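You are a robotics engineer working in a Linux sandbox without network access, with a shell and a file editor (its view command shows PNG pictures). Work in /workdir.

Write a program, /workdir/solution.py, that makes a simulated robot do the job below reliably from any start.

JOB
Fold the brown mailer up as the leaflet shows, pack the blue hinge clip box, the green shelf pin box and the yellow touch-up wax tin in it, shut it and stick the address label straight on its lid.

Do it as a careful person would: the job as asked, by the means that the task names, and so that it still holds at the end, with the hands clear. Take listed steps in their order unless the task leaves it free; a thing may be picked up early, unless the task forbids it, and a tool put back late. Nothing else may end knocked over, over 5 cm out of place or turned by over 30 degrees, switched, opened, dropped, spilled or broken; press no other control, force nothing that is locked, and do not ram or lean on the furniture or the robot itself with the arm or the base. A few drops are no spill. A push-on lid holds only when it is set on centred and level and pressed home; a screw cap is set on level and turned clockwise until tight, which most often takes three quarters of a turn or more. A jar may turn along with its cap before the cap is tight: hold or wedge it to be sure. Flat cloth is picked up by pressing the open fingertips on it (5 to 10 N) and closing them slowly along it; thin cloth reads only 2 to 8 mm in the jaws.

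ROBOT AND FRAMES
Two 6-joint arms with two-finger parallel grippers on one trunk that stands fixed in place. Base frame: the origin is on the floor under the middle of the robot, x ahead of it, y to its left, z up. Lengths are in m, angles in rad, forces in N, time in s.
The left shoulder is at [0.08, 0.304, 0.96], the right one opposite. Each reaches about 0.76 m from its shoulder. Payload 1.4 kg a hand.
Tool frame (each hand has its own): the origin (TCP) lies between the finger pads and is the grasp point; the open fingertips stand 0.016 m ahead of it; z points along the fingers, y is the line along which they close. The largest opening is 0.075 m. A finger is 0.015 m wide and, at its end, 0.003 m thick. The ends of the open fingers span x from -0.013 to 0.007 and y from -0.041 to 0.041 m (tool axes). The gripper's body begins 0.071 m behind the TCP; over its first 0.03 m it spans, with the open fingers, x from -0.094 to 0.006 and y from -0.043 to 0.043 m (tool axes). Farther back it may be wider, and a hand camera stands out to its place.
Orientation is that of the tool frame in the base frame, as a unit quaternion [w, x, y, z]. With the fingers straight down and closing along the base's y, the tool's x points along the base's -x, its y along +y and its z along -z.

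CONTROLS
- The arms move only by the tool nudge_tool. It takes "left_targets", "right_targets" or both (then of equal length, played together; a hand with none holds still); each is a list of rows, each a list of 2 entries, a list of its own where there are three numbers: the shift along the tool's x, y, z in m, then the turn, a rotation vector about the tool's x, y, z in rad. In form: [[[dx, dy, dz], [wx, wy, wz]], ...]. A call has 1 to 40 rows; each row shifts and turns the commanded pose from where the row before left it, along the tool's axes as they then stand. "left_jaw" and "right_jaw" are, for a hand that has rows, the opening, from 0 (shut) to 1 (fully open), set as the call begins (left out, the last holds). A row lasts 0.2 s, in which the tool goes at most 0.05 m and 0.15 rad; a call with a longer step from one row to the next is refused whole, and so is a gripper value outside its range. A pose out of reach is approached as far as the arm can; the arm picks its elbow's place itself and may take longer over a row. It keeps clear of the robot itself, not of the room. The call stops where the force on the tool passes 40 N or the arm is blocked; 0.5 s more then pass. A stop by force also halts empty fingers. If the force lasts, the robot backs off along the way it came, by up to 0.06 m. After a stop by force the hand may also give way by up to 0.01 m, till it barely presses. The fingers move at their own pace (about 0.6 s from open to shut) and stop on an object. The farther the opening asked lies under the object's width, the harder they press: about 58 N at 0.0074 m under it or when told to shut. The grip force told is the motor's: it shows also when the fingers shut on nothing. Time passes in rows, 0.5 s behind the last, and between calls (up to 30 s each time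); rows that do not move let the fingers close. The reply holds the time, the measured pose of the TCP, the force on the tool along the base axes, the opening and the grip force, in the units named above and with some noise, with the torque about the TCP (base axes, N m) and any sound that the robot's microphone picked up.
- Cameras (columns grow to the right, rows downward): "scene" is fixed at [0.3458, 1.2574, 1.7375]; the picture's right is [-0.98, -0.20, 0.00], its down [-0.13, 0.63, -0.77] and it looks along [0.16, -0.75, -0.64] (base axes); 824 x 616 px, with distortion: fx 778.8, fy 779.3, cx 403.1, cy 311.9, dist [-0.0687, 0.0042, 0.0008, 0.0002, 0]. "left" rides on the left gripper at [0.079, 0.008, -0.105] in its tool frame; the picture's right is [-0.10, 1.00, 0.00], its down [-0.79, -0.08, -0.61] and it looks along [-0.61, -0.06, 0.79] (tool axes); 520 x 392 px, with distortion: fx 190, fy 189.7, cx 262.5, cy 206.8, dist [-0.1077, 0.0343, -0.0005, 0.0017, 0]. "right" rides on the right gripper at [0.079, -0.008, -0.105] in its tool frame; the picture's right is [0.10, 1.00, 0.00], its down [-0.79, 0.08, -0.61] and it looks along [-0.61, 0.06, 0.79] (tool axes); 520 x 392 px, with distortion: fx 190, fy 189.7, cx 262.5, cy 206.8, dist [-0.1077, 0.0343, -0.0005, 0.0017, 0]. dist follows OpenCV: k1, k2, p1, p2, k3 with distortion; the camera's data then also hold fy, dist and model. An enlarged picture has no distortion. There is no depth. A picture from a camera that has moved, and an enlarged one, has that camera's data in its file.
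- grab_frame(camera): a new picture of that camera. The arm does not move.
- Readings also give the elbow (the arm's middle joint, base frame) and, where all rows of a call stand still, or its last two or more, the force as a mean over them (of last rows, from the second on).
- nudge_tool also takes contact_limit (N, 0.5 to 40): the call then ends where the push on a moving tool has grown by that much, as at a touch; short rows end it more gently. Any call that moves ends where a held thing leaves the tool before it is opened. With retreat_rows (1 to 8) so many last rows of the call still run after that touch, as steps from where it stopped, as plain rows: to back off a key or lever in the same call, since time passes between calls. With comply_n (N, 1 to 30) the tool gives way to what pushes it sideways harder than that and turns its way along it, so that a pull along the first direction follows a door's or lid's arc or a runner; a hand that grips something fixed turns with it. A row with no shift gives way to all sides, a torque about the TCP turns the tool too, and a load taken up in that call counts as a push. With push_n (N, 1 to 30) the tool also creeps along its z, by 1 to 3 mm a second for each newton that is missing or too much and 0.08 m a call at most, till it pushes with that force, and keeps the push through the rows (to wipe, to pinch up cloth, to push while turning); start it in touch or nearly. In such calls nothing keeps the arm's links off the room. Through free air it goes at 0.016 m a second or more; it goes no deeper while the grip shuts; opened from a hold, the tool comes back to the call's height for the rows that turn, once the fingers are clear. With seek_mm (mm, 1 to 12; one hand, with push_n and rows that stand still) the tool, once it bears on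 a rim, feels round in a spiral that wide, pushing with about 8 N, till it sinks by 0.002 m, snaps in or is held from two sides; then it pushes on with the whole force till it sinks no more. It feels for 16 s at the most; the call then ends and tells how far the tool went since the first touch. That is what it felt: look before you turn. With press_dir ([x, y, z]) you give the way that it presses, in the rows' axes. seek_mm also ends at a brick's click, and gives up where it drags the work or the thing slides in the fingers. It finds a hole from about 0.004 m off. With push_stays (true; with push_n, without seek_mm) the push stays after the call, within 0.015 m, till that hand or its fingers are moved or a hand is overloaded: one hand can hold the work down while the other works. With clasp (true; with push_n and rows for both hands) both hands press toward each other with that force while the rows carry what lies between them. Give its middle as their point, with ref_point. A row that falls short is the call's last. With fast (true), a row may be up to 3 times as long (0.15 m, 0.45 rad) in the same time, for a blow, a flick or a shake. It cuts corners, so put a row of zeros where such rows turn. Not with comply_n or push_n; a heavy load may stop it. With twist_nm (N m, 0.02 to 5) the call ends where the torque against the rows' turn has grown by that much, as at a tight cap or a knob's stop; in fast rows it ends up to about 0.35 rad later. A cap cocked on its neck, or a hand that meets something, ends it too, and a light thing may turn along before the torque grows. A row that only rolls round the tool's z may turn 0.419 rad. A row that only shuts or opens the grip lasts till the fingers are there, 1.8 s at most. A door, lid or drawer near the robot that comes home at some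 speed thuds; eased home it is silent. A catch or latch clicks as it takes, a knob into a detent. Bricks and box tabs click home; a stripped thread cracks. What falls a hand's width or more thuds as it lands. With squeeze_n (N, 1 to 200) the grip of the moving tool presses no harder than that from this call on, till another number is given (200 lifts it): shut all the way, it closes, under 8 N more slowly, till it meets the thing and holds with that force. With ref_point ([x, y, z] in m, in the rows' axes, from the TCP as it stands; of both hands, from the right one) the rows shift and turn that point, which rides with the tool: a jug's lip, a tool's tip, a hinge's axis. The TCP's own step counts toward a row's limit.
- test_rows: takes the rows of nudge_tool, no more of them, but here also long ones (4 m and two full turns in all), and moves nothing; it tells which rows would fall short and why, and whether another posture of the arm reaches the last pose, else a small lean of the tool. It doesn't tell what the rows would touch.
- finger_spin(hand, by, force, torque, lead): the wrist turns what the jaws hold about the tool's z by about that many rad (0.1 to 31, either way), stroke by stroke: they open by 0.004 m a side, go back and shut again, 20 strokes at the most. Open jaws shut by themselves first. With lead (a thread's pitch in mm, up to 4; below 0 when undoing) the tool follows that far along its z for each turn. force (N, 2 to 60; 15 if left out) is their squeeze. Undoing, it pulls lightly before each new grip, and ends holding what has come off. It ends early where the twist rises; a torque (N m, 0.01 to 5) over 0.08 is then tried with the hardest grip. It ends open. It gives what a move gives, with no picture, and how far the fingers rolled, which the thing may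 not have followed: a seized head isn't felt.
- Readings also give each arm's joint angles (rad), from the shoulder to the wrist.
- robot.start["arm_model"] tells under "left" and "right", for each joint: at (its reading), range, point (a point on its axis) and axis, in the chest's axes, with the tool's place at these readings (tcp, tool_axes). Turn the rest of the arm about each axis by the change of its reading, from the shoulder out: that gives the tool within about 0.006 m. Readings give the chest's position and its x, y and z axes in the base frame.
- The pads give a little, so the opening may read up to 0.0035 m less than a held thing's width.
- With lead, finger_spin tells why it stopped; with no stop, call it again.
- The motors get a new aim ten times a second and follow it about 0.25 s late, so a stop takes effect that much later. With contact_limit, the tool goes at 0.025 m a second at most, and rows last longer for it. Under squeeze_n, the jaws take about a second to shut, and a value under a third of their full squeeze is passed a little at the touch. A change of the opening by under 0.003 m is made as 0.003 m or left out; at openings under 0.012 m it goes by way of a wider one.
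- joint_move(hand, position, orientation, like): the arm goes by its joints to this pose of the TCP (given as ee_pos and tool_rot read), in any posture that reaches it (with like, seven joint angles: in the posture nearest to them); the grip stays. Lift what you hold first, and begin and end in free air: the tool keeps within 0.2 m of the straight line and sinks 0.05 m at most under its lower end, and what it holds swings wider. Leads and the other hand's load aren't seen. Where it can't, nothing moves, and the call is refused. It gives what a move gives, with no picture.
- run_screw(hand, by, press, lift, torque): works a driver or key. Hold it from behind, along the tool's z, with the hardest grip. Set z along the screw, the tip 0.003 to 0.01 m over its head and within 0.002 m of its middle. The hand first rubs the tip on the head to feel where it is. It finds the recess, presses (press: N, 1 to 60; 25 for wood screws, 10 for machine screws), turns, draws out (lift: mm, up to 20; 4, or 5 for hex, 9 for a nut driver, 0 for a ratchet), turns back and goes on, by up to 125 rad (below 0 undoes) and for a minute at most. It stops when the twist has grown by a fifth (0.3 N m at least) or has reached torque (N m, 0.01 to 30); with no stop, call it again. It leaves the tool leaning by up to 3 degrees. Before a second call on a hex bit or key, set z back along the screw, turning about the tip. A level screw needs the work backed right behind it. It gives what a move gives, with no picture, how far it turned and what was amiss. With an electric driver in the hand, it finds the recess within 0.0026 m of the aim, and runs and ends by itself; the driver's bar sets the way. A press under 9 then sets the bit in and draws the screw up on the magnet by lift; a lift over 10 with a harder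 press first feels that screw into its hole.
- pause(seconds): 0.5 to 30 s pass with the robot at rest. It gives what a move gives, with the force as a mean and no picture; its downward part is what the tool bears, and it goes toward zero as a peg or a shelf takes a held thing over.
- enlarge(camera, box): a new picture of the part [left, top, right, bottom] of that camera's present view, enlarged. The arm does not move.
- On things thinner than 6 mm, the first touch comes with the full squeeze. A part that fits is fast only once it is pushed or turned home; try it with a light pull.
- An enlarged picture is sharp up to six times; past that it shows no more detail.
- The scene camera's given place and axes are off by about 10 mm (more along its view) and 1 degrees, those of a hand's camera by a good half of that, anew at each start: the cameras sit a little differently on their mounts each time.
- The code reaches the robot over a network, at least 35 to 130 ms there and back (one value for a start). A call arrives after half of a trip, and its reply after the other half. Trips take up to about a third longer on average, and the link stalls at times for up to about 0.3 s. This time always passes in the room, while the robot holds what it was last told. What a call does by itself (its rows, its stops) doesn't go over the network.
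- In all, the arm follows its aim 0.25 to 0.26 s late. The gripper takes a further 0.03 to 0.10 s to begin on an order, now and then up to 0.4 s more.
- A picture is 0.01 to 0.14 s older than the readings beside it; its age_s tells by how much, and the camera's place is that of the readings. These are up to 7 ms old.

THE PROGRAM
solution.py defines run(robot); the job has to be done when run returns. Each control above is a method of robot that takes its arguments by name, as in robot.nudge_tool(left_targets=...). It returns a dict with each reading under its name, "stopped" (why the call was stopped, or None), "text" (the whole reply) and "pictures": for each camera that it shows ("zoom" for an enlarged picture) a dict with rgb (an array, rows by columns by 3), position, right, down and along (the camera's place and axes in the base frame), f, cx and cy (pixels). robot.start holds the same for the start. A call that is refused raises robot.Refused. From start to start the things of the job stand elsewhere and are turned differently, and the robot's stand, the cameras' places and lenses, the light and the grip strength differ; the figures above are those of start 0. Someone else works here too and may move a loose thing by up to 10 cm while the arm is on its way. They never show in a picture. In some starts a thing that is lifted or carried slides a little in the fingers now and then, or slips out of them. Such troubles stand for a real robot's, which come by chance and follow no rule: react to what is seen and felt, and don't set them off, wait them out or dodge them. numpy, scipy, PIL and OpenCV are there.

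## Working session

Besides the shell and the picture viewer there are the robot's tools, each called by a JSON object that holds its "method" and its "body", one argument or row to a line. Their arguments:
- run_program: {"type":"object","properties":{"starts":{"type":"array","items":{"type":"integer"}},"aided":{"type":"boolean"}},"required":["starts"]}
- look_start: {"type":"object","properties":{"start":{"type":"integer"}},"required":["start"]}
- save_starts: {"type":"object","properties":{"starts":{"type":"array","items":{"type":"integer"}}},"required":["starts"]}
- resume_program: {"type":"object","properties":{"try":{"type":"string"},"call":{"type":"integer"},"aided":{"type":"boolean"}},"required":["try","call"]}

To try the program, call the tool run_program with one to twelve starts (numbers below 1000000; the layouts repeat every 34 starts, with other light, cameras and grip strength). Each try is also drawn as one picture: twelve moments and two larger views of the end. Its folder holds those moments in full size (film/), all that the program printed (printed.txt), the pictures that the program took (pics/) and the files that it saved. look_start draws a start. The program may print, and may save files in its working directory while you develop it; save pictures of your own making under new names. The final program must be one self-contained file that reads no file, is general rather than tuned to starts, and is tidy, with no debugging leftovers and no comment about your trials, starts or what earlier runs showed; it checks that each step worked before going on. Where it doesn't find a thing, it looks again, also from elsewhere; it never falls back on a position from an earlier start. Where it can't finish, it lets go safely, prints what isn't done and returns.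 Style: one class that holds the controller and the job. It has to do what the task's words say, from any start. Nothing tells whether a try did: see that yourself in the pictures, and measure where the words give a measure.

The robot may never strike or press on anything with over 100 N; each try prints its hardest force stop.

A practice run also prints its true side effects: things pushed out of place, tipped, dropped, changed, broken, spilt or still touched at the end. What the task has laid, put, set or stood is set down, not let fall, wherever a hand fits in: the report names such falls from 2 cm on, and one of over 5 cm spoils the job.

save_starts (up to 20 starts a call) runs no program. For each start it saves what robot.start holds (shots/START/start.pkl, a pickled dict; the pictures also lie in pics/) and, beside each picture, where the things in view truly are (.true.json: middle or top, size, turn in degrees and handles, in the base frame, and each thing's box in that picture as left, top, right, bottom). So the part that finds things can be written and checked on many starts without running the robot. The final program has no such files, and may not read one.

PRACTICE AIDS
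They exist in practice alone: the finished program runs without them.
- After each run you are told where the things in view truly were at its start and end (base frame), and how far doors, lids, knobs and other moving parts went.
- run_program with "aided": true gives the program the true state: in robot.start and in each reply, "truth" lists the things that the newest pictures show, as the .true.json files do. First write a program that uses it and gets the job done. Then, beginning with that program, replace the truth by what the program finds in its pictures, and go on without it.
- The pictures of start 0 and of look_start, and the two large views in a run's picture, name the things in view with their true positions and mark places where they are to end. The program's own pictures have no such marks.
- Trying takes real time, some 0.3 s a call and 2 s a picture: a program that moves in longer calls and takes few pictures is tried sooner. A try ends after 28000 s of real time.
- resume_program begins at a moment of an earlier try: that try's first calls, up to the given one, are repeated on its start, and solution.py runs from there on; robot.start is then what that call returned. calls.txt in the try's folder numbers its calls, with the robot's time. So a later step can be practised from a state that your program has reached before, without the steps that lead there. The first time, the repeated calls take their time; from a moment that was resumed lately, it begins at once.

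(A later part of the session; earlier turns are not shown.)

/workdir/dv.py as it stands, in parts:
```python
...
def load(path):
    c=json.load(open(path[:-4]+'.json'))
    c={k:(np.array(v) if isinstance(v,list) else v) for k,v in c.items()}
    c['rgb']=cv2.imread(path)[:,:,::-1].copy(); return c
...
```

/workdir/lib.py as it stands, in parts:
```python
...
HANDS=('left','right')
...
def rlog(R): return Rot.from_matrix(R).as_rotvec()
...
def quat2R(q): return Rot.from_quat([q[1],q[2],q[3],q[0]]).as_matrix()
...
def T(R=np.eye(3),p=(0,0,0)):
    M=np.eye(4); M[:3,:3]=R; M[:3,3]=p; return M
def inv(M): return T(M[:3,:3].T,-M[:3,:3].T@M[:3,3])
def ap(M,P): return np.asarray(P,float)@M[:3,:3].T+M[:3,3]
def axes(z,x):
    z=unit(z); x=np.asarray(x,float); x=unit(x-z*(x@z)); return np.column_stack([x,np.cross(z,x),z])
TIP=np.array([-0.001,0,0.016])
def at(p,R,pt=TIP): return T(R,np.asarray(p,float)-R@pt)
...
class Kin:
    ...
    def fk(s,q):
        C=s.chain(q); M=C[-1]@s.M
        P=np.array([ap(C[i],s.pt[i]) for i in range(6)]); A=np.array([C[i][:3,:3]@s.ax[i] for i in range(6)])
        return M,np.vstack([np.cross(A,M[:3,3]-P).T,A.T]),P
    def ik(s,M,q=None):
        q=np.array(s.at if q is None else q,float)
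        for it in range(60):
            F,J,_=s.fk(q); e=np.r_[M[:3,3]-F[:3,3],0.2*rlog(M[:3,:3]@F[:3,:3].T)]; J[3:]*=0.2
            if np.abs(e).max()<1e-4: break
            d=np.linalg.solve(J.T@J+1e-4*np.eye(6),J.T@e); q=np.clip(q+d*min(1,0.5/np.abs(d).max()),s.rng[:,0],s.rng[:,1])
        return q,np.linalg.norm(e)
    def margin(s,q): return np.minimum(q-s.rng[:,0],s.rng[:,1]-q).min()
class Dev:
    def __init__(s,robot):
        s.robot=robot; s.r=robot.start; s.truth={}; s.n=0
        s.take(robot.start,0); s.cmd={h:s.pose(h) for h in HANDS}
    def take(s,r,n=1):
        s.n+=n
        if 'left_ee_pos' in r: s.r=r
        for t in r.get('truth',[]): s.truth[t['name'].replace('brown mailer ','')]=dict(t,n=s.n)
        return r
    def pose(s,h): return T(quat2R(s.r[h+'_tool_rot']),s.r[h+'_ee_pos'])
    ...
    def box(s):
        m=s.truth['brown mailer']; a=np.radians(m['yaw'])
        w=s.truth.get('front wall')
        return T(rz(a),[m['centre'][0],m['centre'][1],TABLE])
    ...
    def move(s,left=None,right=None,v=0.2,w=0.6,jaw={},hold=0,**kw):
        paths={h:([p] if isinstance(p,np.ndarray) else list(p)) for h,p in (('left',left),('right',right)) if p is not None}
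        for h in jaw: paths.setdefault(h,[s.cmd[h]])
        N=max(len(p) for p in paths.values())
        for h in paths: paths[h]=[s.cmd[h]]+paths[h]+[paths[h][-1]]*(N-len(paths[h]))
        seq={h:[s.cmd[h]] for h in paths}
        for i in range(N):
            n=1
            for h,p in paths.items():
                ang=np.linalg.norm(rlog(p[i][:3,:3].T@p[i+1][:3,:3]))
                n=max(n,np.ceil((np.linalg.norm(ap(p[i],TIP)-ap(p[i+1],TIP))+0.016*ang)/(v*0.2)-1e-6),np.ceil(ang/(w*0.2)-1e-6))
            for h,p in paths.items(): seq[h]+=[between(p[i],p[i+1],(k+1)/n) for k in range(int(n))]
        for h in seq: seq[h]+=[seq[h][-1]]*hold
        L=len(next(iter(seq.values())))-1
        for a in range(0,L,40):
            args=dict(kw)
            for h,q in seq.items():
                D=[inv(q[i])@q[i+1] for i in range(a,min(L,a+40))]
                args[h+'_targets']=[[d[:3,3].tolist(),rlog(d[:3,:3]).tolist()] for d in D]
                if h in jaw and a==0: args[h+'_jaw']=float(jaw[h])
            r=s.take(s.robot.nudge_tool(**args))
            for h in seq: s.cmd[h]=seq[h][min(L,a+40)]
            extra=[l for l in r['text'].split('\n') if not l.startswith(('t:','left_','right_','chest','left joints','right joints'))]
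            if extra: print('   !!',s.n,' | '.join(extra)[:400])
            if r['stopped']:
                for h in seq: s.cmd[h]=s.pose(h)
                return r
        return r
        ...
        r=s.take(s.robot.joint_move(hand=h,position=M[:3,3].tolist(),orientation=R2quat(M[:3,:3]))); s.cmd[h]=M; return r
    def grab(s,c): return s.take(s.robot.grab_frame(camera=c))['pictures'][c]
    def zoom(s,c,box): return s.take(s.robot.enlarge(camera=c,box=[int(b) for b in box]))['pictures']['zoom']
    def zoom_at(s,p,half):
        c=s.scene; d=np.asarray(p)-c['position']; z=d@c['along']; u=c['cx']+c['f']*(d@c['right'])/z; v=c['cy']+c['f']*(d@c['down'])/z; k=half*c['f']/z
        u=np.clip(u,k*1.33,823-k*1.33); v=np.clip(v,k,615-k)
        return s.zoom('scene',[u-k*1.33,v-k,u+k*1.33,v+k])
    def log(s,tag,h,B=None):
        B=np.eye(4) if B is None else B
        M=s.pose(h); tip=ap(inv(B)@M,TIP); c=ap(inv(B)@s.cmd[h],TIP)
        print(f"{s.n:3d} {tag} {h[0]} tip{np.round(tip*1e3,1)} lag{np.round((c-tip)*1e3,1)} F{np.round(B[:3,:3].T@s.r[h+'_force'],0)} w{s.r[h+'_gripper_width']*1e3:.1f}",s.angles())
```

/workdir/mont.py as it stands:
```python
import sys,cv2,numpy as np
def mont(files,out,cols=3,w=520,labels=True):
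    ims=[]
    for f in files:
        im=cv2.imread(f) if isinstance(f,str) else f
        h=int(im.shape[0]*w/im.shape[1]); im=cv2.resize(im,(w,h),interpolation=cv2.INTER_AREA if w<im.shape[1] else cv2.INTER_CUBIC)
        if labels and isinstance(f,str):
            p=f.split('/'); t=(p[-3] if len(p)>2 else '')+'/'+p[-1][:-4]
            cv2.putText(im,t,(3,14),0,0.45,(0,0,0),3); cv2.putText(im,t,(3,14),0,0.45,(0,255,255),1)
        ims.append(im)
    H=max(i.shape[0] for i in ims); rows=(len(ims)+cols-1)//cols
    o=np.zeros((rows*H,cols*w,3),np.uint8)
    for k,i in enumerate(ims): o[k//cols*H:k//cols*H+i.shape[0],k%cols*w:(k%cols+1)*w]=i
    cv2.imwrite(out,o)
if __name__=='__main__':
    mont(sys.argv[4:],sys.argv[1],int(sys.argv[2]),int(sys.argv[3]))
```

View /workdir/v/a.png

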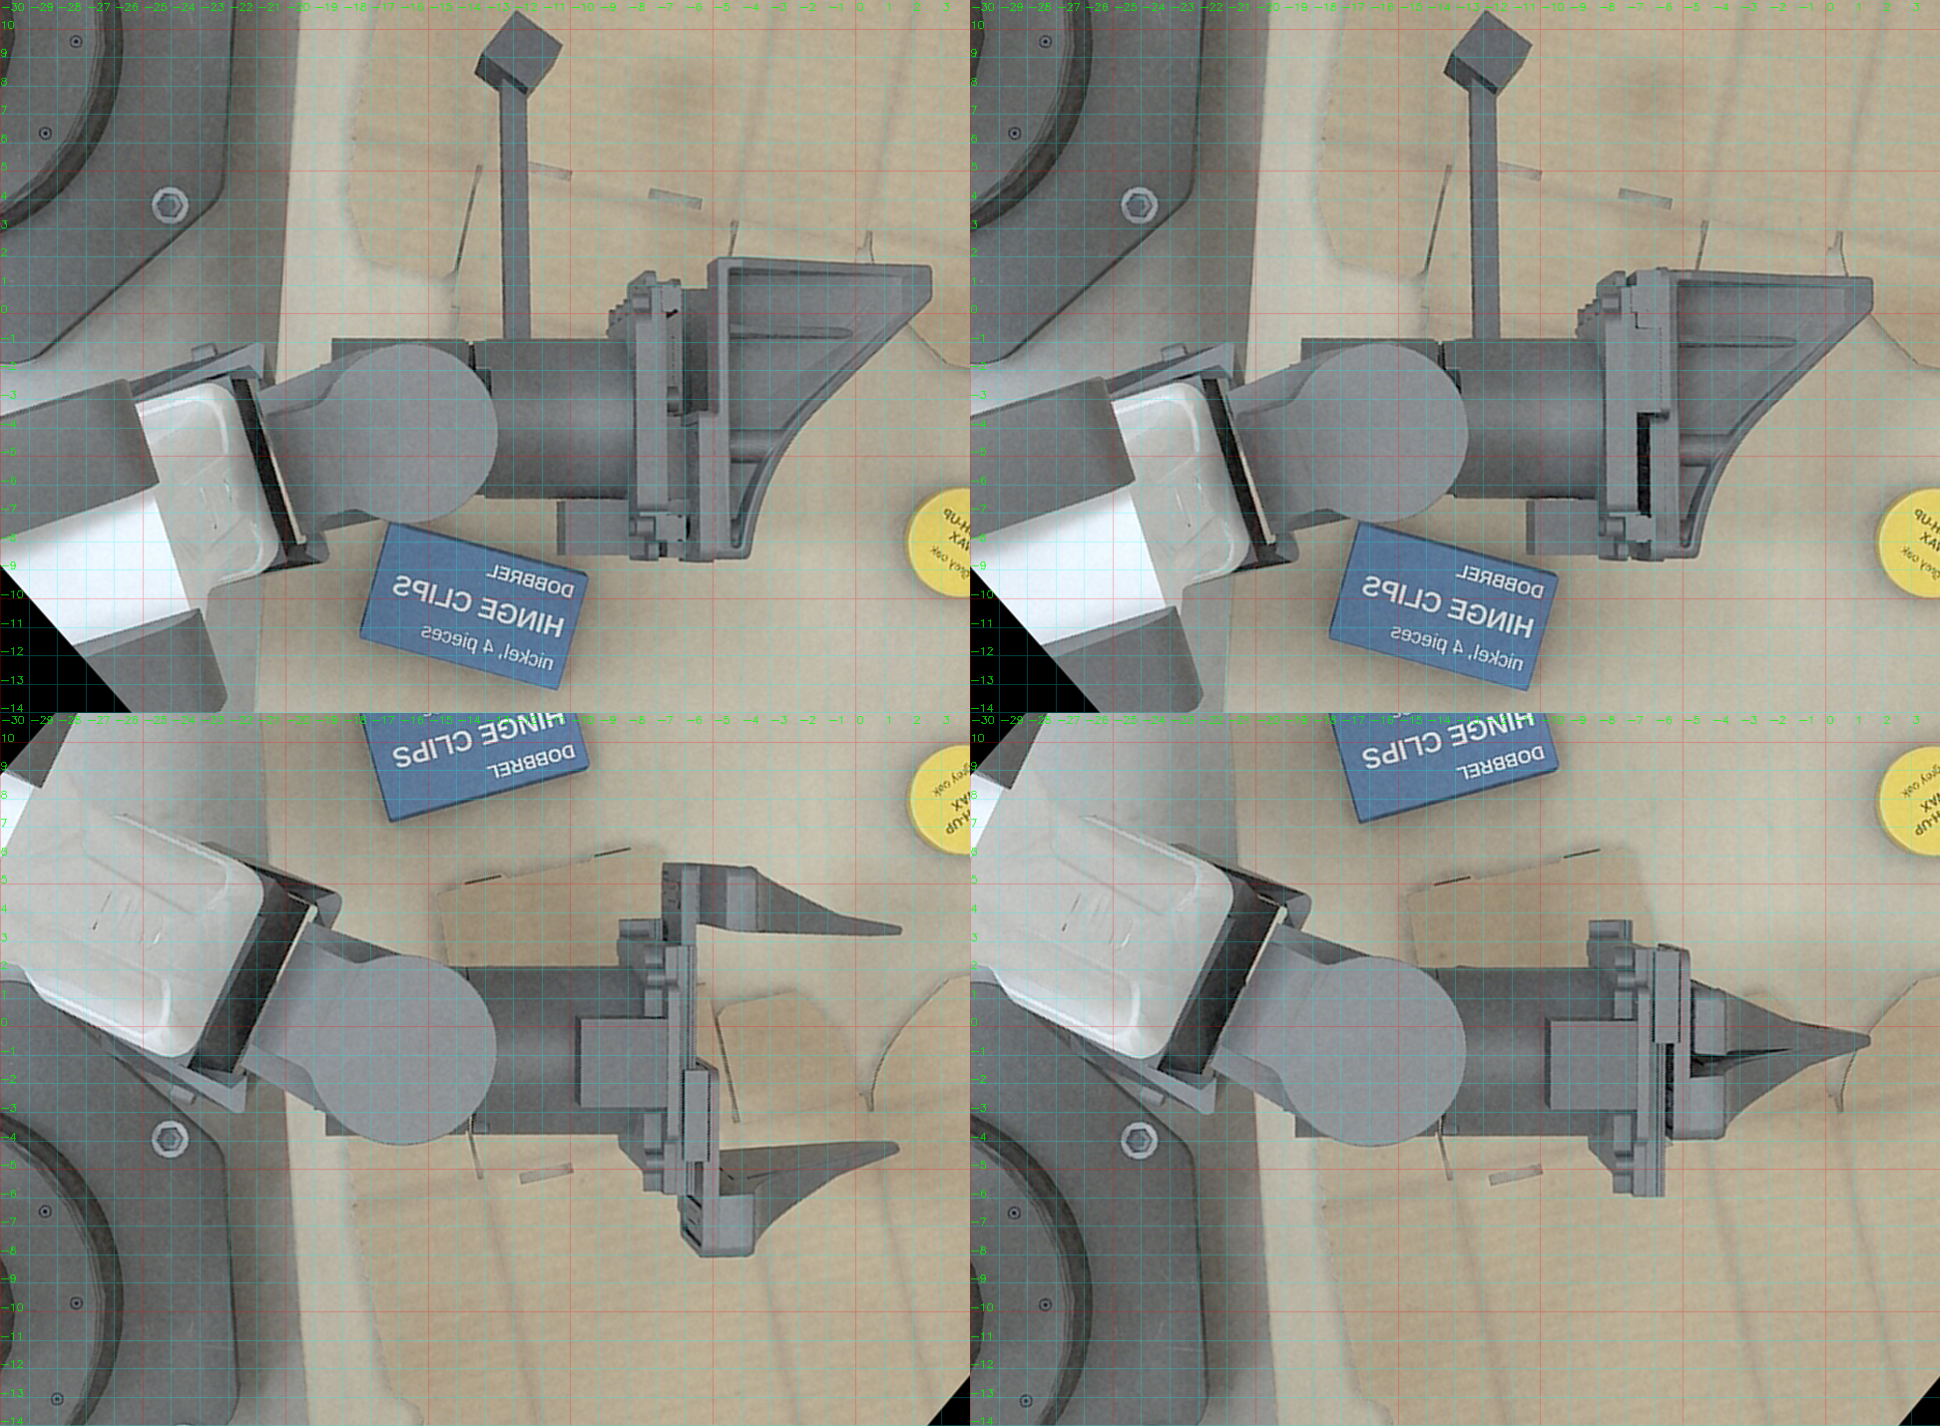

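View /workdir/v/b.png

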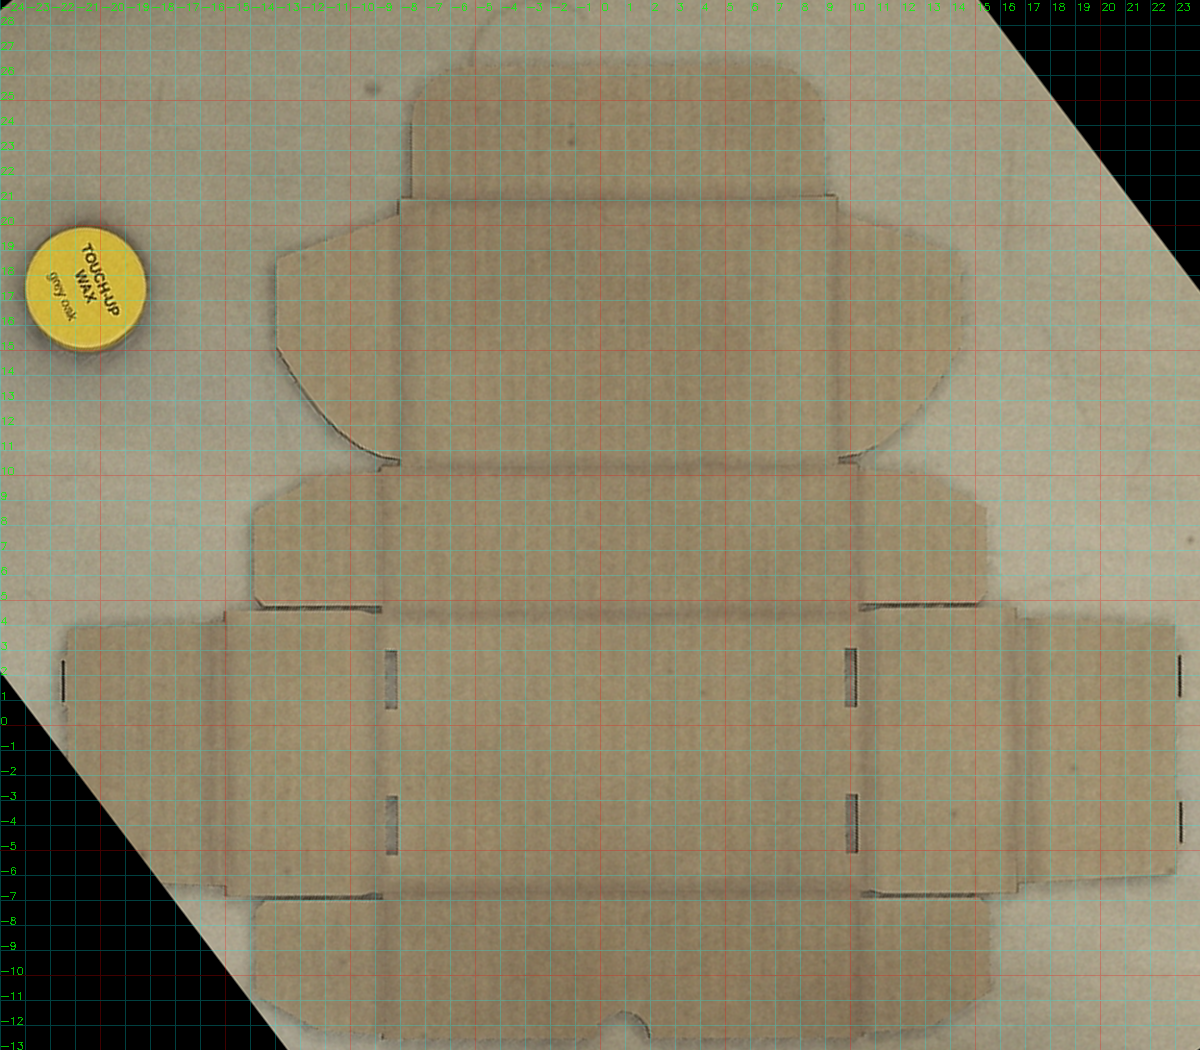

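```bash
cd /workdir
cat >> lib.py <<'E'
def lean(az,tilt):
    a,t=np.radians([az,tilt]); return np.array([np.sin(t)*np.cos(a),np.sin(t)*np.sin(a),-np.cos(t)])
def cs(a): return np.cos(np.radians(a)),np.sin(np.radians(a))
E
cat > exp2.py <<'E'
def run(robot):
    d=Dev(robot); d.scene=d.grab('scene'); B=d.box()
    RL=axes(lean(0,30),[0,-1,0]); RR=axes(lean(180,45),[0,-1,0])
    L=lambda x,y,z:B@at([x,y,z],RL)
    Rr=lambda x,y,z:B@at([x,y,z],RR)
    d.move(left=L(-0.02,0,0.1),right=Rr(0.24,0,0.15),jaw={'left':0,'right':0})
    for z in (0.02,0.01,0.005,0,-0.005,-0.01):
        d.move(left=L(-0.02,0,z),right=Rr(0.24,0,z),v=0.1); d.log('down','left',B); d.log('down','right',B)
    zt=ap(inv(B)@d.pose('right'),TIP)[2]; print('zt',zt)
    for x in (0.23,0.222,0.216,0.21):
        d.move(right=Rr(x,0,zt-0.002),v=0.03); d.log('in','right',B)
    d.zoom_at(ap(B,[0.2,0,0]),0.1)
    for a in (3,6,10,20,30,45):
        c,s=cs(a); d.move(right=Rr(0.098+0.112*c,0,zt+0.112*s),v=0.05); d.log(f'arc{a}','right',B)
    d.zoom_at(ap(B,[0.15,0,0.05]),0.15)
    d.move(right=Rr(0.25,0,0.13),v=0.05); d.log('off','right',B)
    d.take(robot.pause(seconds=3)); d.log('wait','right',B)
E
./mk exp2.py
```

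```text
(no output)
```

{"method": "run_program", "body": {
  "starts": [32],
  "aided": true
}}

```text
start 32: the program ran to its end; ended at 24 s after 22 calls; force stops 0; side effects: sp box is still touched; picture: runs/007_start32/film.png
truly, at the start (base frame, m): brown mailer middle [0.418, -0.009, 0.741], turned -96.0 degrees; blue hinge clip box middle [0.505, 0.387, 0.749], turned 174.0 degrees; brown mailer inside top [0.422, -0.01, 0.743], turned -96.0 degrees; green shelf pin box middle [0.487, 0.286, 0.748], turned 15.0 degrees; yellow touch-up wax tin middle [0.572, 0.26, 0.748], turned -102.0 degrees; address label middle [0.525, -0.321, 0.815], turned -111.0 degrees; brown mailer left front ear middle [0.347, 0.118, 0.741], turned to -0.0 degrees (shut 90.0, open 0.0); brown mailer left inner wall middle [0.438, 0.183, 0.741], turned to 0.0 degrees (shut 90.0, open 0.0); brown mailer left wall top middle [0.434, 0.151, 0.741], turned to 0.0 degrees (shut 90.0, open 0.0); brown mailer right inner wall middle [0.399, -0.202, 0.741], turned to 0.0 degrees (shut 90.0, open 0.0); brown mailer left outer wall middle [0.431, 0.118, 0.741], turned to -0.0 degrees (shut 90.0, open 0.0); label feeder middle [0.565, -0.336, 0.777], turned -111.0 degrees; brown mailer right wall top middle [0.403, -0.17, 0.741], turned to 0.0 degrees (shut 90.0, open 0.0); brown mailer right front ear middle [0.323, -0.12, 0.741], turned to -0.0 degrees (shut 90.0, open 0.0); brown mailer front wall middle [0.334, -0.001, 0.741], turned to 0.0 degrees (shut 90.0, open 0.0); brown mailer left back ear middle [0.513, 0.101, 0.741], turned to 0.0 degrees (shut 90.0, open 0.0)
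truly, at the end (base frame, m): brown mailer middle [0.419, -0.005, 0.741], turned -97.0 degrees; blue hinge clip box middle [0.505, 0.387, 0.749], turned 174.0 degrees; brown mailer inside top [0.423, -0.006, 0.743], turned -97.0 degrees; green shelf pin box middle [0.487, 0.286, 0.748], turned 15.0 degrees; yellow touch-up wax tin middle [0.572, 0.26, 0.748], turned -102.0 degrees; address label middle [0.525, -0.321, 0.815], turned -111.0 degrees; brown mailer back wall middle [0.503, -0.015, 0.741], turned to -0.0 degrees (shut 90.0, open 0.0); brown mailer front wall middle [0.335, 0.004, 0.742], turned to 0.0 degrees (shut 90.0, open 0.0); brown mailer left outer wall middle [0.433, 0.122, 0.742], turned to 0.0 degrees (shut 90.0, open 0.0); brown mailer left back ear middle [0.516, 0.104, 0.742], turned to 0.0 degrees (shut 90.0, open 0.0); brown mailer left front ear middle [0.349, 0.123, 0.742], turned to 0.0 degrees (shut 90.0, open 0.0); brown mailer left wall top middle [0.437, 0.154, 0.742], turned to 0.0 degrees (shut 90.0, open 0.0); brown mailer right inner wall middle [0.397, -0.197, 0.742], turned to -0.0 degrees (shut 90.0, open 0.0); brown mailer right outer wall middle [0.404, -0.133, 0.742], turned to 0.0 degrees (shut 90.0, open 0.0); brown mailer left inner wall middle [0.441, 0.186, 0.742], turned to 0.0 degrees (shut 90.0, open 0.0); brown mailer right back ear middle [0.488, -0.133, 0.742], turned to 0.0 degrees (shut 90.0, open 0.0)
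truly, parts that move: brown mailer left front ear turns from 90 (shut) to 0 (open) degrees: -0 at the start, -0 to -0 on the way, 0 at the end; brown mailer left inner wall turns from 90 (shut) to 0 (open) degrees: 0 at the start, 0 to 0 on the way, 0 at the end; brown mailer left wall top turns from 90 (shut) to 0 (open) degrees: 0 at the start, 0 to 0 on the way, 0 at the end; brown mailer right inner wall turns from 90 (shut) to 0 (open) degrees: 0 at the start, 0 to 0 on the way, -0 at the end; brown mailer left outer wall turns from 90 (shut) to 0 (open) degrees: -0 at the start, -0 to -0 on the way, 0 at the end; brown mailer right wall top turns from 90 (shut) to 0 (open) degrees: 0 at the start, 0 to 0 on the way, -0 at the end; brown mailer right front ear turns from 90 (shut) to 0 (open) degrees: -0 at the start, -0 to -0 on the way, 0 at the end; brown mailer front wall turns from 90 (shut) to 0 (open) degrees: 0 at the start, 0 to 0 on the way, 0 at the end
0.  2.] w0.0  box=[0.418, -0.009, 0.741] -96.0 t0
  4 down l tip[-21.1   2.6  16.4] lag[ 1.1 -2.6 -6.4] F[-0.  0.  1.] w0.0  box=[0.418, -0.009, 0.741] -96.0 t0
  4 down r tip[242.6   2.3  13.8] lag[-2.6 -2.3 -3.8] F[ 1. -0.  1.] w0.0  box=[0.418, -0.009, 0.741] -96.0 t0
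  5 down l tip[-20.8   2.7  11.2] lag[ 0.8 -2.7 -6.2] F[-1. -3.  2.] w0.0  box=[0.418, -0.009, 0.741] -96.0 t0
  5 down r tip[242.7   1.9   8.8] lag[-2.7 -1.9 -3.8] F[ 1. -2.  2.] w0.0  box=[0.418, -0.009, 0.741] -96.0 t0
  6 down l tip[-20.9   2.2   5.7] lag[ 0.9 -2.2 -5.7] F[ 0. -0.  2.] w0.0  box=[0.418, -0.009, 0.741] -96.0 t0
  6 down r tip[242.5   1.8   3.4] lag[-2.5 -1.8 -3.4] F[ 0. -0.  2.] w0.0  box=[0.418, -0.009, 0.741] -96.0 t0
  7 down l tip[-20.9   2.6   1.5] lag[ 0.9 -2.6 -6.5] F[-1. -2.  2.] w0.0  box=[0.418, -0.009, 0.741] -96.0 t0
  7 down r tip[242.4   1.9   0.9] lag[-2.4 -1.9 -5.9] F[ 2. -1.  4.] w0.0  box=[0.418, -0.009, 0.741] -96.0 t0
  8 down l tip[-19.9   2.7   1.3] lag[ -0.1  -2.7 -11.3] F[-1. -3.  3.] w0.0  box=[0.418, -0.01, 0.741] -96.0 t0
  8 down r tip[242.3   2.1   0.6] lag[ -2.3  -2.1 -10.6] F[ 2. -3.  5.] w0.0  box=[0.418, -0.01, 0.741] -96.0 t0
zt 0.0005714521435643272
  9 in r tip[237.8   3.8   1.3] lag[-7.8 -3.8 -2.7] F[5. 3. 3.] w0.0  box=[0.418, -0.01, 0.741] -96.0 t0
 10 in r tip[230.8   4.9   1.2] lag[-8.8 -4.9 -2.6] F[ 4.  2. -0.] w0.0  box=[0.418, -0.01, 0.741] -96.0 t0
 11 in r tip[225.    5.1   1. ] lag[-9.  -5.1 -2.4] F[6. 4. 1.] w0.0  box=[0.418, -0.01, 0.741] -96.0 t0
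 12 in r tip[221.1   5.6   1.1] lag[-11.1  -5.6  -2.5] F[5. 2. 3.] w0.0  box=[0.418, -0.01, 0.741] -96.0 t0
 14 arc3 r tip[215.9   1.8   2.6] lag[-6.  -1.8  3.9] F[ 2.  4. -1.] w0.0  box=[0.419, -0.005, 0.741] -97.0 t0
 15 arc6 r tip[213.1   0.1   6.8] lag[-3.7 -0.1  5.5] F[ 2.  3. -2.] w0.0  box=[0.419, -0.005, 0.741] -97.0 t0
 16 arc10 r tip[212.    0.4  14.4] lag[-3.7 -0.4  5.6] F[ 0.  3. -1.] w0.0  box=[0.419, -0.005, 0.741] -97.0 t0
 17 arc20 r tip[206.8   0.4  33.7] lag[-3.6 -0.4  5.2] F[ 1.  4. -3.] w0.0  box=[0.419, -0.005, 0.741] -97.0 t0
 18 arc30 r tip[199.2   0.3  51.9] lag[-4.2 -0.3  4.7] F[ 0.  1. -2.] w0.0  box=[0.419, -0.005, 0.741] -97.0 t0
 19 arc45 r tip[180.3   0.9  74.2] lag[-3.1 -0.9  5.5] F[ 2.  2. -1.] w0.0  box=[0.419, -0.005, 0.741] -97.0 t0
 21 off r tip[249.5  -3.6 125.2] lag[0.5 3.6 4.8] F[-1. -1. -2.] w0.0  box=[0.419, -0.005, 0.741] -97.0 t0
 22 wait r tip[249.5  -3.3 125.4] lag[0.5 3.3 4.6] F[ 1. -1. -1.] w0.0  box=[0.419, -0.005, 0.741] -97.0 t0
```

```bash
cd /workdir; python3 mont.py v/a.png 2 824 runs/007*/pics/*zoom.png
```

```text
(no output)
```

View /workdir/v/a.png

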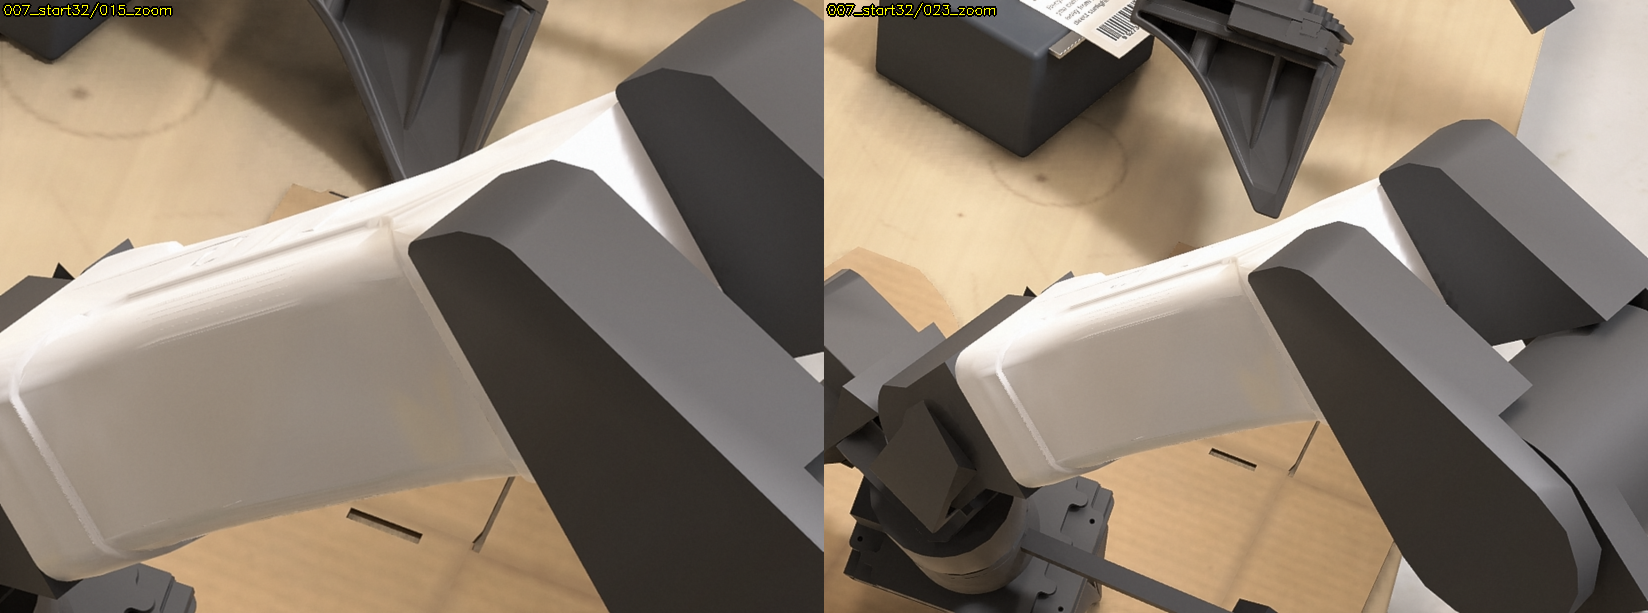

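```bash
cd /workdir; python3 - <<'E'
s=open('lib.py').read()
s=s.replace("        s.take(robot.start,0); s.cmd","        s.rec=[]; s.pics=[]\n        s.take(robot.start,0); s.cmd")
s=s.replace("""            extra=[l""","""            s.rec.append(dict(n=s.n,cmd={h:s.cmd[h].copy() for h in HANDS},r={k:v for k,v in r.items() if k not in('pictures','text')}))
            extra=[l""")
s=s.replace("""    def grab(s,c): return s.take(s.robot.grab_frame(camera=c))['pictures'][c]
    def zoom(s,c,box): return s.take(s.robot.enlarge(camera=c,box=[int(b) for b in box]))['pictures']['zoom']
""","""    def keep(s,c,p):
        import pickle
        cv2.imwrite(f'p{s.n:03d}_{c}.png',p['rgb'][:,:,::-1])
        pickle.dump(dict({k:v for k,v in p.items() if k!='rgb'},cam=c,r={k:v for k,v in s.r.items() if k not in('pictures','text')},truth=s.truth,cmd=s.cmd),open(f'p{s.n:03d}_{c}.pkl','wb')); return p
    def save(s):
        import pickle
        pickle.dump(s.rec,open('rec.pkl','wb'))
    def grab(s,c): return s.keep(c,s.take(s.robot.grab_frame(camera=c))['pictures'][c])
    def zoom(s,c,box): return s.keep(c+'z',s.take(s.robot.enlarge(camera=c,box=[int(b) for b in box]))['pictures']['zoom'])
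""")
open('lib.py','w').write(s)
E
cat > exp3.py <<'E'
def run(robot):
    d=Dev(robot); d.scene=d.grab('scene'); B=d.box()
    rng=np.random.default_rng(1)
    K={h:Kin(robot.start['arm_model'][h]) for h in HANDS}
    for h,sg in (('left',1),('right',-1)):
        o='right' if sg>0 else 'left'
        d.move(**{o:at([0.25,-sg*0.42,0.97],axes([0,0,-1],[-1,0,0]))},jaw={h:0})
        k=0
        while k<26:
            R=axes(lean(rng.uniform(0,360),rng.uniform(0,40)),lean(-90+rng.uniform(-100,100),90))
            M=B@at([rng.uniform(-.1,.1),rng.uniform(-.05,.12),rng.uniform(.04,.14)],R)
            q,e=K[h].ik(M,d.q(h))
            if e>1e-3 or K[h].margin(q)<0.2: continue
            k+=1
            d.move(**{h:M},jaw={h:k%2},hold=2); d.grab(h); d.zoom(h,[90,20,430,277])
            if k%3==0:
                d.move(**{h:T(p=rng.normal(0,0.006,3))@M},hold=2); d.zoom(h,[90,20,430,277])
        for R in (axes(lean(0,0),[0,-1,0]),axes(lean(90-90*sg,30),[0,-1,0]),axes(lean(90,25),[sg,0,0])):
            d.move(**{h:B@at([0,0,0.05],R)},jaw={h:0})
            for z in (0.01,0,-0.01,-0.02,-0.03,-0.01,0.02):
                d.move(**{h:B@at([0,0,z],R)},v=0.1,hold=3); d.log('press',h,B)
                if z in (0.01,0,-0.02,-0.03): d.grab(h)
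        d.move(**{h:B@at([0,0,0.15],R)})
    d.save()
E
./mk exp3.py
```

```text
(no output)
```

{"method": "run_program", "body": {
  "starts": [32],
  "aided": true
}}

```text
start 32: the program ran to its end; ended at 262 s after 265 calls; force stops 0; side effects: none; picture: runs/008_start32/film.png
truly, at the start (base frame, m): brown mailer middle [0.418, -0.009, 0.741], turned -96.0 degrees; blue hinge clip box middle [0.505, 0.387, 0.749], turned 174.0 degrees; brown mailer inside top [0.422, -0.01, 0.743], turned -96.0 degrees; green shelf pin box middle [0.487, 0.286, 0.748], turned 15.0 degrees; yellow touch-up wax tin middle [0.572, 0.26, 0.748], turned -102.0 degrees; address label middle [0.525, -0.321, 0.815], turned -111.0 degrees; brown mailer left front ear middle [0.347, 0.118, 0.741], turned to -0.0 degrees (shut 90.0, open 0.0); brown mailer left inner wall middle [0.438, 0.183, 0.741], turned to 0.0 degrees (shut 90.0, open 0.0); brown mailer left wall top middle [0.434, 0.151, 0.741], turned to 0.0 degrees (shut 90.0, open 0.0); brown mailer right inner wall middle [0.399, -0.202, 0.741], turned to 0.0 degrees (shut 90.0, open 0.0); brown mailer left outer wall middle [0.431, 0.118, 0.741], turned to -0.0 degrees (shut 90.0, open 0.0); label feeder middle [0.565, -0.336, 0.777], turned -111.0 degrees; brown mailer right wall top middle [0.403, -0.17, 0.741], turned to 0.0 degrees (shut 90.0, open 0.0); brown mailer right front ear middle [0.323, -0.12, 0.741], turned to -0.0 degrees (shut 90.0, open 0.0); brown mailer front wall middle [0.334, -0.001, 0.741], turned to 0.0 degrees (shut 90.0, open 0.0); brown mailer left back ear middle [0.513, 0.101, 0.741], turned to 0.0 degrees (shut 90.0, open 0.0)
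truly, at the end (base frame, m): brown mailer middle [0.447, -0.005, 0.742], turned -96.0 degrees; blue hinge clip box middle [0.505, 0.387, 0.749], turned 174.0 degrees; brown mailer inside top [0.451, -0.006, 0.743], turned -96.0 degrees; green shelf pin box middle [0.487, 0.286, 0.748], turned 15.0 degrees; yellow touch-up wax tin middle [0.572, 0.26, 0.748], turned -102.0 degrees; address label middle [0.525, -0.321, 0.815], turned -111.0 degrees; brown mailer front wall middle [0.362, 0.004, 0.742], turned to 0.0 degrees (shut 90.0, open 0.0); brown mailer right front ear middle [0.351, -0.115, 0.742], turned to 0.0 degrees (shut 90.0, open 0.0); brown mailer right outer wall middle [0.433, -0.132, 0.742], turned to 0.0 degrees (shut 90.0, open 0.0); brown mailer back wall middle [0.531, -0.014, 0.742], turned to -0.0 degrees (shut 90.0, open 0.0); brown mailer left front ear middle [0.376, 0.122, 0.742], turned to 0.0 degrees (shut 90.0, open 0.0); brown mailer left outer wall middle [0.46, 0.122, 0.742], turned to 0.0 degrees (shut 90.0, open 0.0); brown mailer right wall top middle [0.43, -0.165, 0.742], turned to -0.0 degrees (shut 90.0, open 0.0); brown mailer right back ear middle [0.517, -0.133, 0.742], turned to 0.0 degrees (shut 90.0, open 0.0); brown mailer left back ear middle [0.542, 0.105, 0.742], turned to 0.0 degrees (shut 90.0, open 0.0); brown mailer left wall top middle [0.464, 0.155, 0.742], turned to -0.0 degrees (shut 90.0, open 0.0)
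truly, parts that move: brown mailer left front ear turns from 90 (shut) to 0 (open) degrees: -0 at the start, -0 to -0 on the way, 0 at the end; brown mailer left inner wall turns from 90 (shut) to 0 (open) degrees: 0 at the start, 0 to 0 on the way, -0 at the end; brown mailer left wall top turns from 90 (shut) to 0 (open) degrees: 0 at the start, 0 to 0 on the way, -0 at the end; brown mailer right inner wall turns from 90 (shut) to 0 (open) degrees: 0 at the start, 0 to 0 on the way, -0 at the end; brown mailer left outer wall turns from 90 (shut) to 0 (open) degrees: -0 at the start, -0 to -0 on the way, 0 at the end; brown mailer right wall top turns from 90 (shut) to 0 (open) degrees: 0 at the start, 0 to 0 on the way, -0 at the end; brown mailer right front ear turns from 90 (shut) to 0 (open) degrees: -0 at the start, -0 to -0 on the way, 0 at the end; brown mailer front wall turns from 90 (shut) to 0 (open) degrees: 0 at the start, 0 to 0 on the way, 0 at the end
0.021, 0.742] -96.0 t0
230 press r tip[-3.2  2.2 17.6] lag[ 3.2 -2.2 -7.6] F[0. 0. 2.] w0.0  box=[0.43, -0.021, 0.742] -96.0 t0
232 press r tip[-3.   2.   6.8] lag[ 3.  -2.  -6.8] F[-1.  1.  1.] w0.0  box=[0.43, -0.021, 0.742] -96.0 t0
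234 press r tip[-3.7  2.4  4.2] lag[  3.7  -2.4 -14.2] F[-2.  2.  5.] w0.0  box=[0.43, -0.021, 0.741] -96.0 t0
235 press r tip[-3.5  2.4  3.6] lag[  3.5  -2.4 -23.6] F[ 0. -0.  8.] w0.0  box=[0.43, -0.021, 0.741] -96.0 t0
237 press r tip[-3.4  2.5  3.2] lag[  3.4  -2.5 -33.2] F[ 2. -1. 10.] w0.0  box=[0.43, -0.021, 0.741] -96.0 t0
239 press r tip[-3.7  2.4  4.1] lag[  3.7  -2.4 -14.1] F[-1.  1.  6.] w0.0  box=[0.43, -0.021, 0.741] -96.0 t0
240 press r tip[ 4.2 -5.9  7.9] lag[-4.2  5.9 12.1] F[-1. -0. -2.] w0.0  box=[0.43, -0.021, 0.741] -96.0 t0
242 press r tip[-0.6  2.9 15.7] lag[ 0.6 -2.9 -5.7] F[-1. -0.  1.] w0.0  box=[0.43, -0.021, 0.741] -96.0 t0
244 press r tip[-1.1  3.4  5.2] lag[ 1.1 -3.4 -5.2] F[ 0. -1.  2.] w0.0  box=[0.43, -0.021, 0.741] -96.0 t0
246 press r tip[-2.9  4.4  4. ] lag[  2.9  -4.4 -14. ] F[ 1. -0.  4.] w0.0  box=[0.43, -0.02, 0.742] -96.0 t0
247 press r tip[-5.4  4.6  3.1] lag[  5.4  -4.6 -23.1] F[ 3. -3.  8.] w0.0  box=[0.431, -0.019, 0.741] -96.0 t0
249 press r tip[-8.   6.1  2.2] lag[  8.   -6.1 -32.2] F[ 6. -3. 12.] w0.0  box=[0.432, -0.016, 0.741] -96.0 t0
251 press r tip[-8.   6.2  3.5] lag[  8.   -6.2 -13.5] F[1. 0. 4.] w0.0  box=[0.432, -0.016, 0.741] -96.0 t0
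252 press r tip[ 0.8 -0.  14. ] lag[-0.8  0.   6. ] F[-1.  3. -1.] w0.0  box=[0.432, -0.016, 0.742] -96.0 t0
   !! 253 right hand out of reach, approached as far as the arm can: row 13 (row 13: joint 6 at its end (1 is at the shoulder); short by 0.003 m and 0.105 rad)
254 press r tip[-1.1  4.2 10.9] lag[ 1.1 -4.2 -0.9] F[-1.  1.  2.] w0.0  box=[0.432, -0.016, 0.742] -96.0 t0
256 press r tip[-2.   5.1  2.9] lag[ 2.  -5.1 -2.9] F[-0. -1.  2.] w0.0  box=[0.432, -0.016, 0.742] -96.0 t0
258 press r tip[-6.4 10.1  2. ] lag[  6.4 -10.1 -12. ] F[ 2. -2.  6.] w0.0  box=[0.436, -0.013, 0.741] -96.0 t0
259 press r tip[-12.   15.8   1.5] lag[ 12.  -15.8 -21.5] F[ 4. -4. 10.] w0.0  box=[0.443, -0.008, 0.741] -96.0 t0
261 press r tip[-19.2  22.9   1. ] lag[ 19.2 -22.9 -31. ] F[ 4. -5. 11.] w0.0  box=[0.451, -0.002, 0.741] -96.0 t0
263 press r tip[-17.4  21.5   2.6] lag[ 17.4 -21.5 -12.6] F[-0.  1.  2.] w0.0  box=[0.449, -0.003, 0.741] -96.0 t0
264 press r tip[ 0.4  3.9 10.5] lag[-0.4 -3.9  9.5] F[-1.  2. -2.] w0.0  box=[0.447, -0.005, 0.742] -96.0 t0
```

```bash
cd /workdir; ls runs/008*/ | head; grep '!!' runs/008*/printed.txt | cut -c1-200
```

```text
calls.txt
film
film.png
p001_scene.pkl
p001_scene.png
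p004_left.pkl
p004_left.png
p005_leftz.pkl
p005_leftz.png
p007_left.pkl
   !! 89 left hand out of reach, approached as far as the arm can: row 1 (row 1: the arm can't take that pose from this posture; short by 0.006 m and 0.0 rad)
   !! 121 left hand out of reach, approached as far as the arm can: row 14 (row 14: joint 6 at its end (1 is at the shoulder); short by 0.002 m and 0.087 rad)
   !! 253 right hand out of reach, approached as far as the arm can: row 13 (row 13: joint 6 at its end (1 is at the shoulder); short by 0.003 m and 0.105 rad)
```

```bash
cd /workdir; cat > id1.py <<'E'
from dv import *
st=pickle.load(open('shots/32/start.pkl','rb'))
K={h:Kin(st['arm_model'][h]) for h in HANDS}
rec=pickle.load(open('runs/008_start32/rec.pkl','rb'))
for h in HANDS:
    D=[];TAU=[];DQ=[];prev=None;E=[]
    for x in rec:
        r=x['r']
        if h+'_mean force' not in r: continue
        if h=='left' and x['n']>132 or h=='right' and x['n']<134: continue
        q=np.array(r[h+'_joint angles'])[[0,1,3,4,5,6]]
        M=T(quat2R(r[h+'_tool_rot']),r[h+'_ee_pos']); qm,_=K[h].ik(M,q)
        F,J,_=K[h].fk(q); E.append(np.r_[(F[:3,3]-M[:3,3])*1e3,np.degrees(rlog(F[:3,:3]@M[:3,:3].T))])
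        qc,_=K[h].ik(x['cmd'][h],q)
        tau=J.T@np.r_[r[h+'_mean force'],r[h+'_moment']]
        if prev is not None and not(h=='left' and (x['n']>=89)) and x['n']<253 or 90<x['n']<120:
            print(x['n'],np.round((qc-qm)*1e3),np.round(tau,2),np.round((qc-prev)*1e3)) if (h=='right' and (x['n']<175 or x['n']>225)) else 0
        prev=qc
    print(np.mean(E,0),np.std(E,0))
E
python3 id1.py
```

```text
[-0.0697 -0.0425 -0.069   0.029   0.0056  0.0143] [0.2924 0.2807 0.348  0.049  0.0721 0.0687]
138 [-2. 12. -5. -1. -7.  4.] [ 0.25  1.26  2.24  1.8  -0.01 -0.02] [-281.  538. -894.  333. -782.    5.]
141 [  3. -14.   5.   4.   7.   5.] [-0.51 -0.58 -1.61 -1.34  0.11  0.09] [   9. -265.  288.  144.  111.  510.]
144 [  5. -15.   9. -10.   7.   5.] [-0.33 -0.65 -2.01 -1.61  0.05  0.1 ] [  3. -28.  63. -36.   0.   3.]
146 [ -2. -20.  16.  -3.  -5.   6.] [ 0.08 -0.11 -0.92 -0.91 -0.05  0.09] [-177.  -73.  102.  220.   28. 1177.]
149 [  4. -13.   5.  -5.  -5.  -8.] [-0.17 -0.28 -1.39 -0.97  0.11  0.11] [  124.  -178.   527.  -743.    62. -1228.]
152 [ 7.  9. -5.  1.  1. -8.] [-0.4   0.57  1.85  1.36  0.15  0.14] [  175.   306.  -430.    47.   -50. -1030.]
155 [ 1.  9. -1. -5.  2. -7.] [ 0.16  0.13  0.86  0.69 -0.02  0.09] [-12.   2.   3.  -5.  -4. -11.]
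157 [  0. -18.  -7.  -1.  -6.  -3.] [-0.    0.82  0.75  0.19  0.17  0.04] [-328. -231.   72.  389. -558. -344.]
160 [  5.  12. -10.   4.  12.   7.] [-0.08  0.99  2.03  1.52  0.01 -0.05] [ 381.  316. -400.   17.  625.  920.]
163 [  0. -16.   8.  -5.   5.  10.] [ 0.05 -0.26 -1.26 -0.86  0.01  0.13] [-317. -439.  612. -515.  -33. 1219.]
166 [  1. -14.   9.  10.   6.   8.] [ 0.03 -0.16 -1.22 -0.92  0.02  0.12] [  1. -45.  21.  24.   1.   1.]
168 [ -1.   8.  -5. -17.  -7.   8.] [ 0.76  0.33  1.34  0.79 -0.29 -0.22] [ -87.  316.  -85. -152. -512.  525.]
171 [ 7.  6. -2. -1.  8. -2.] [ 0.7   0.78  1.89  1.48 -0.07 -0.21] [   -2.   211.  -618.   864.   109. -1013.]
174 [  4. -15.   7.  -4.   8.  -6.] [-0.34 -0.33 -1.03 -0.82  0.01  0.14] [   5. -166.  258. -205.  223.  -28.]
226 [  7. -15.   9.  -9.  -3.  14.] [-0.14 -0.57 -1.67 -1.17  0.1  -0.16] [ 252. -732.  937. -573. -192.  120.]
230 [-1. 13.  8. -4.  5. 12.] [ 0.13 -0.67 -0.39 -0.01 -0.07  0.01] [ -73.  604. -559.  300.  229. 1237.]
232 [-2. 14.  2.  0.  2. 11.] [ 0.21 -0.73 -0.6  -0.21 -0.09 -0.  ] [ -0.  17.   8. -25.  -0.   0.]
234 [ -2.  26.  10. -18.   4.   9.] [ 0.08 -2.38 -1.34 -0.07 -0.16  0.01] [ -0.  18.   6. -24.  -0.   0.]
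235 [ -1.  46.  10. -37.   5.  10.] [-0.06 -3.38 -1.45  0.42 -0.21  0.03] [ -0.  19.   5. -23.  -0.   0.]
237 [  0.  62.  18. -64.   8.   9.] [ 0.05 -4.21 -1.48  0.87 -0.3  -0.07] [ -0.  20.   3. -22.   0.   0.]
239 [  0.  25.  10. -18.   9.  11.] [ 0.19 -2.09 -1.28 -0.17 -0.19  0.  ] [  0. -39.  -7.  46.  -0.  -0.]
240 [  1. -20. -15.   9.   8.  10.] [ 0.14  0.77  0.23 -0.25 -0.01 -0.01] [ -0. -50. -26.  76.  -0.   0.]
242 [ -1.  11.   9. -14. -10.   2.] [-0.02 -0.78 -0.55 -0.13 -0.1   0.09] [-156. -218.  598. -682. -435.  -89.]
244 [ -2.   9.  12. -14. -10.   2.] [ 0.19 -0.56 -0.1   0.12 -0.15  0.02] [  0.  24.   2. -26.  -0.  -0.]
246 [  2.  28.   9. -19.   6.   2.] [ 0.12 -1.28 -0.34  0.2  -0.32  0.09] [ -0.  25.   0. -26.  -0.  -0.]
247 [  4.  44.  11. -31.  27.   1.] [-0.12 -2.65 -0.07  0.8  -0.76  0.09] [  0.  26.  -1. -25.   0.   0.]
249 [ 12.  58.  11. -35.  59.  -0.] [-0.66 -4.   -0.47  0.86 -0.92  0.07] [  0.  26.  -2. -24.   0.   0.]
251 [12.  9. 15. 10. 59.  0.] [-0.8  -1.97 -1.42 -0.49 -0.19  0.02] [ -0. -52.   3.  49.  -0.  -0.]
252 [  5. -20.   6.   5.   9.   0.] [-0.49  0.27 -0.7  -0.62  0.29  0.01] [ -0. -73.  -6.  79.  -0.  -0.]
[ 0.1522  0.001   0.0632  0.0209 -0.0127 -0.0181] [0.2736 0.3001 0.3499 0.0605 0.0677 0.0642]
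```

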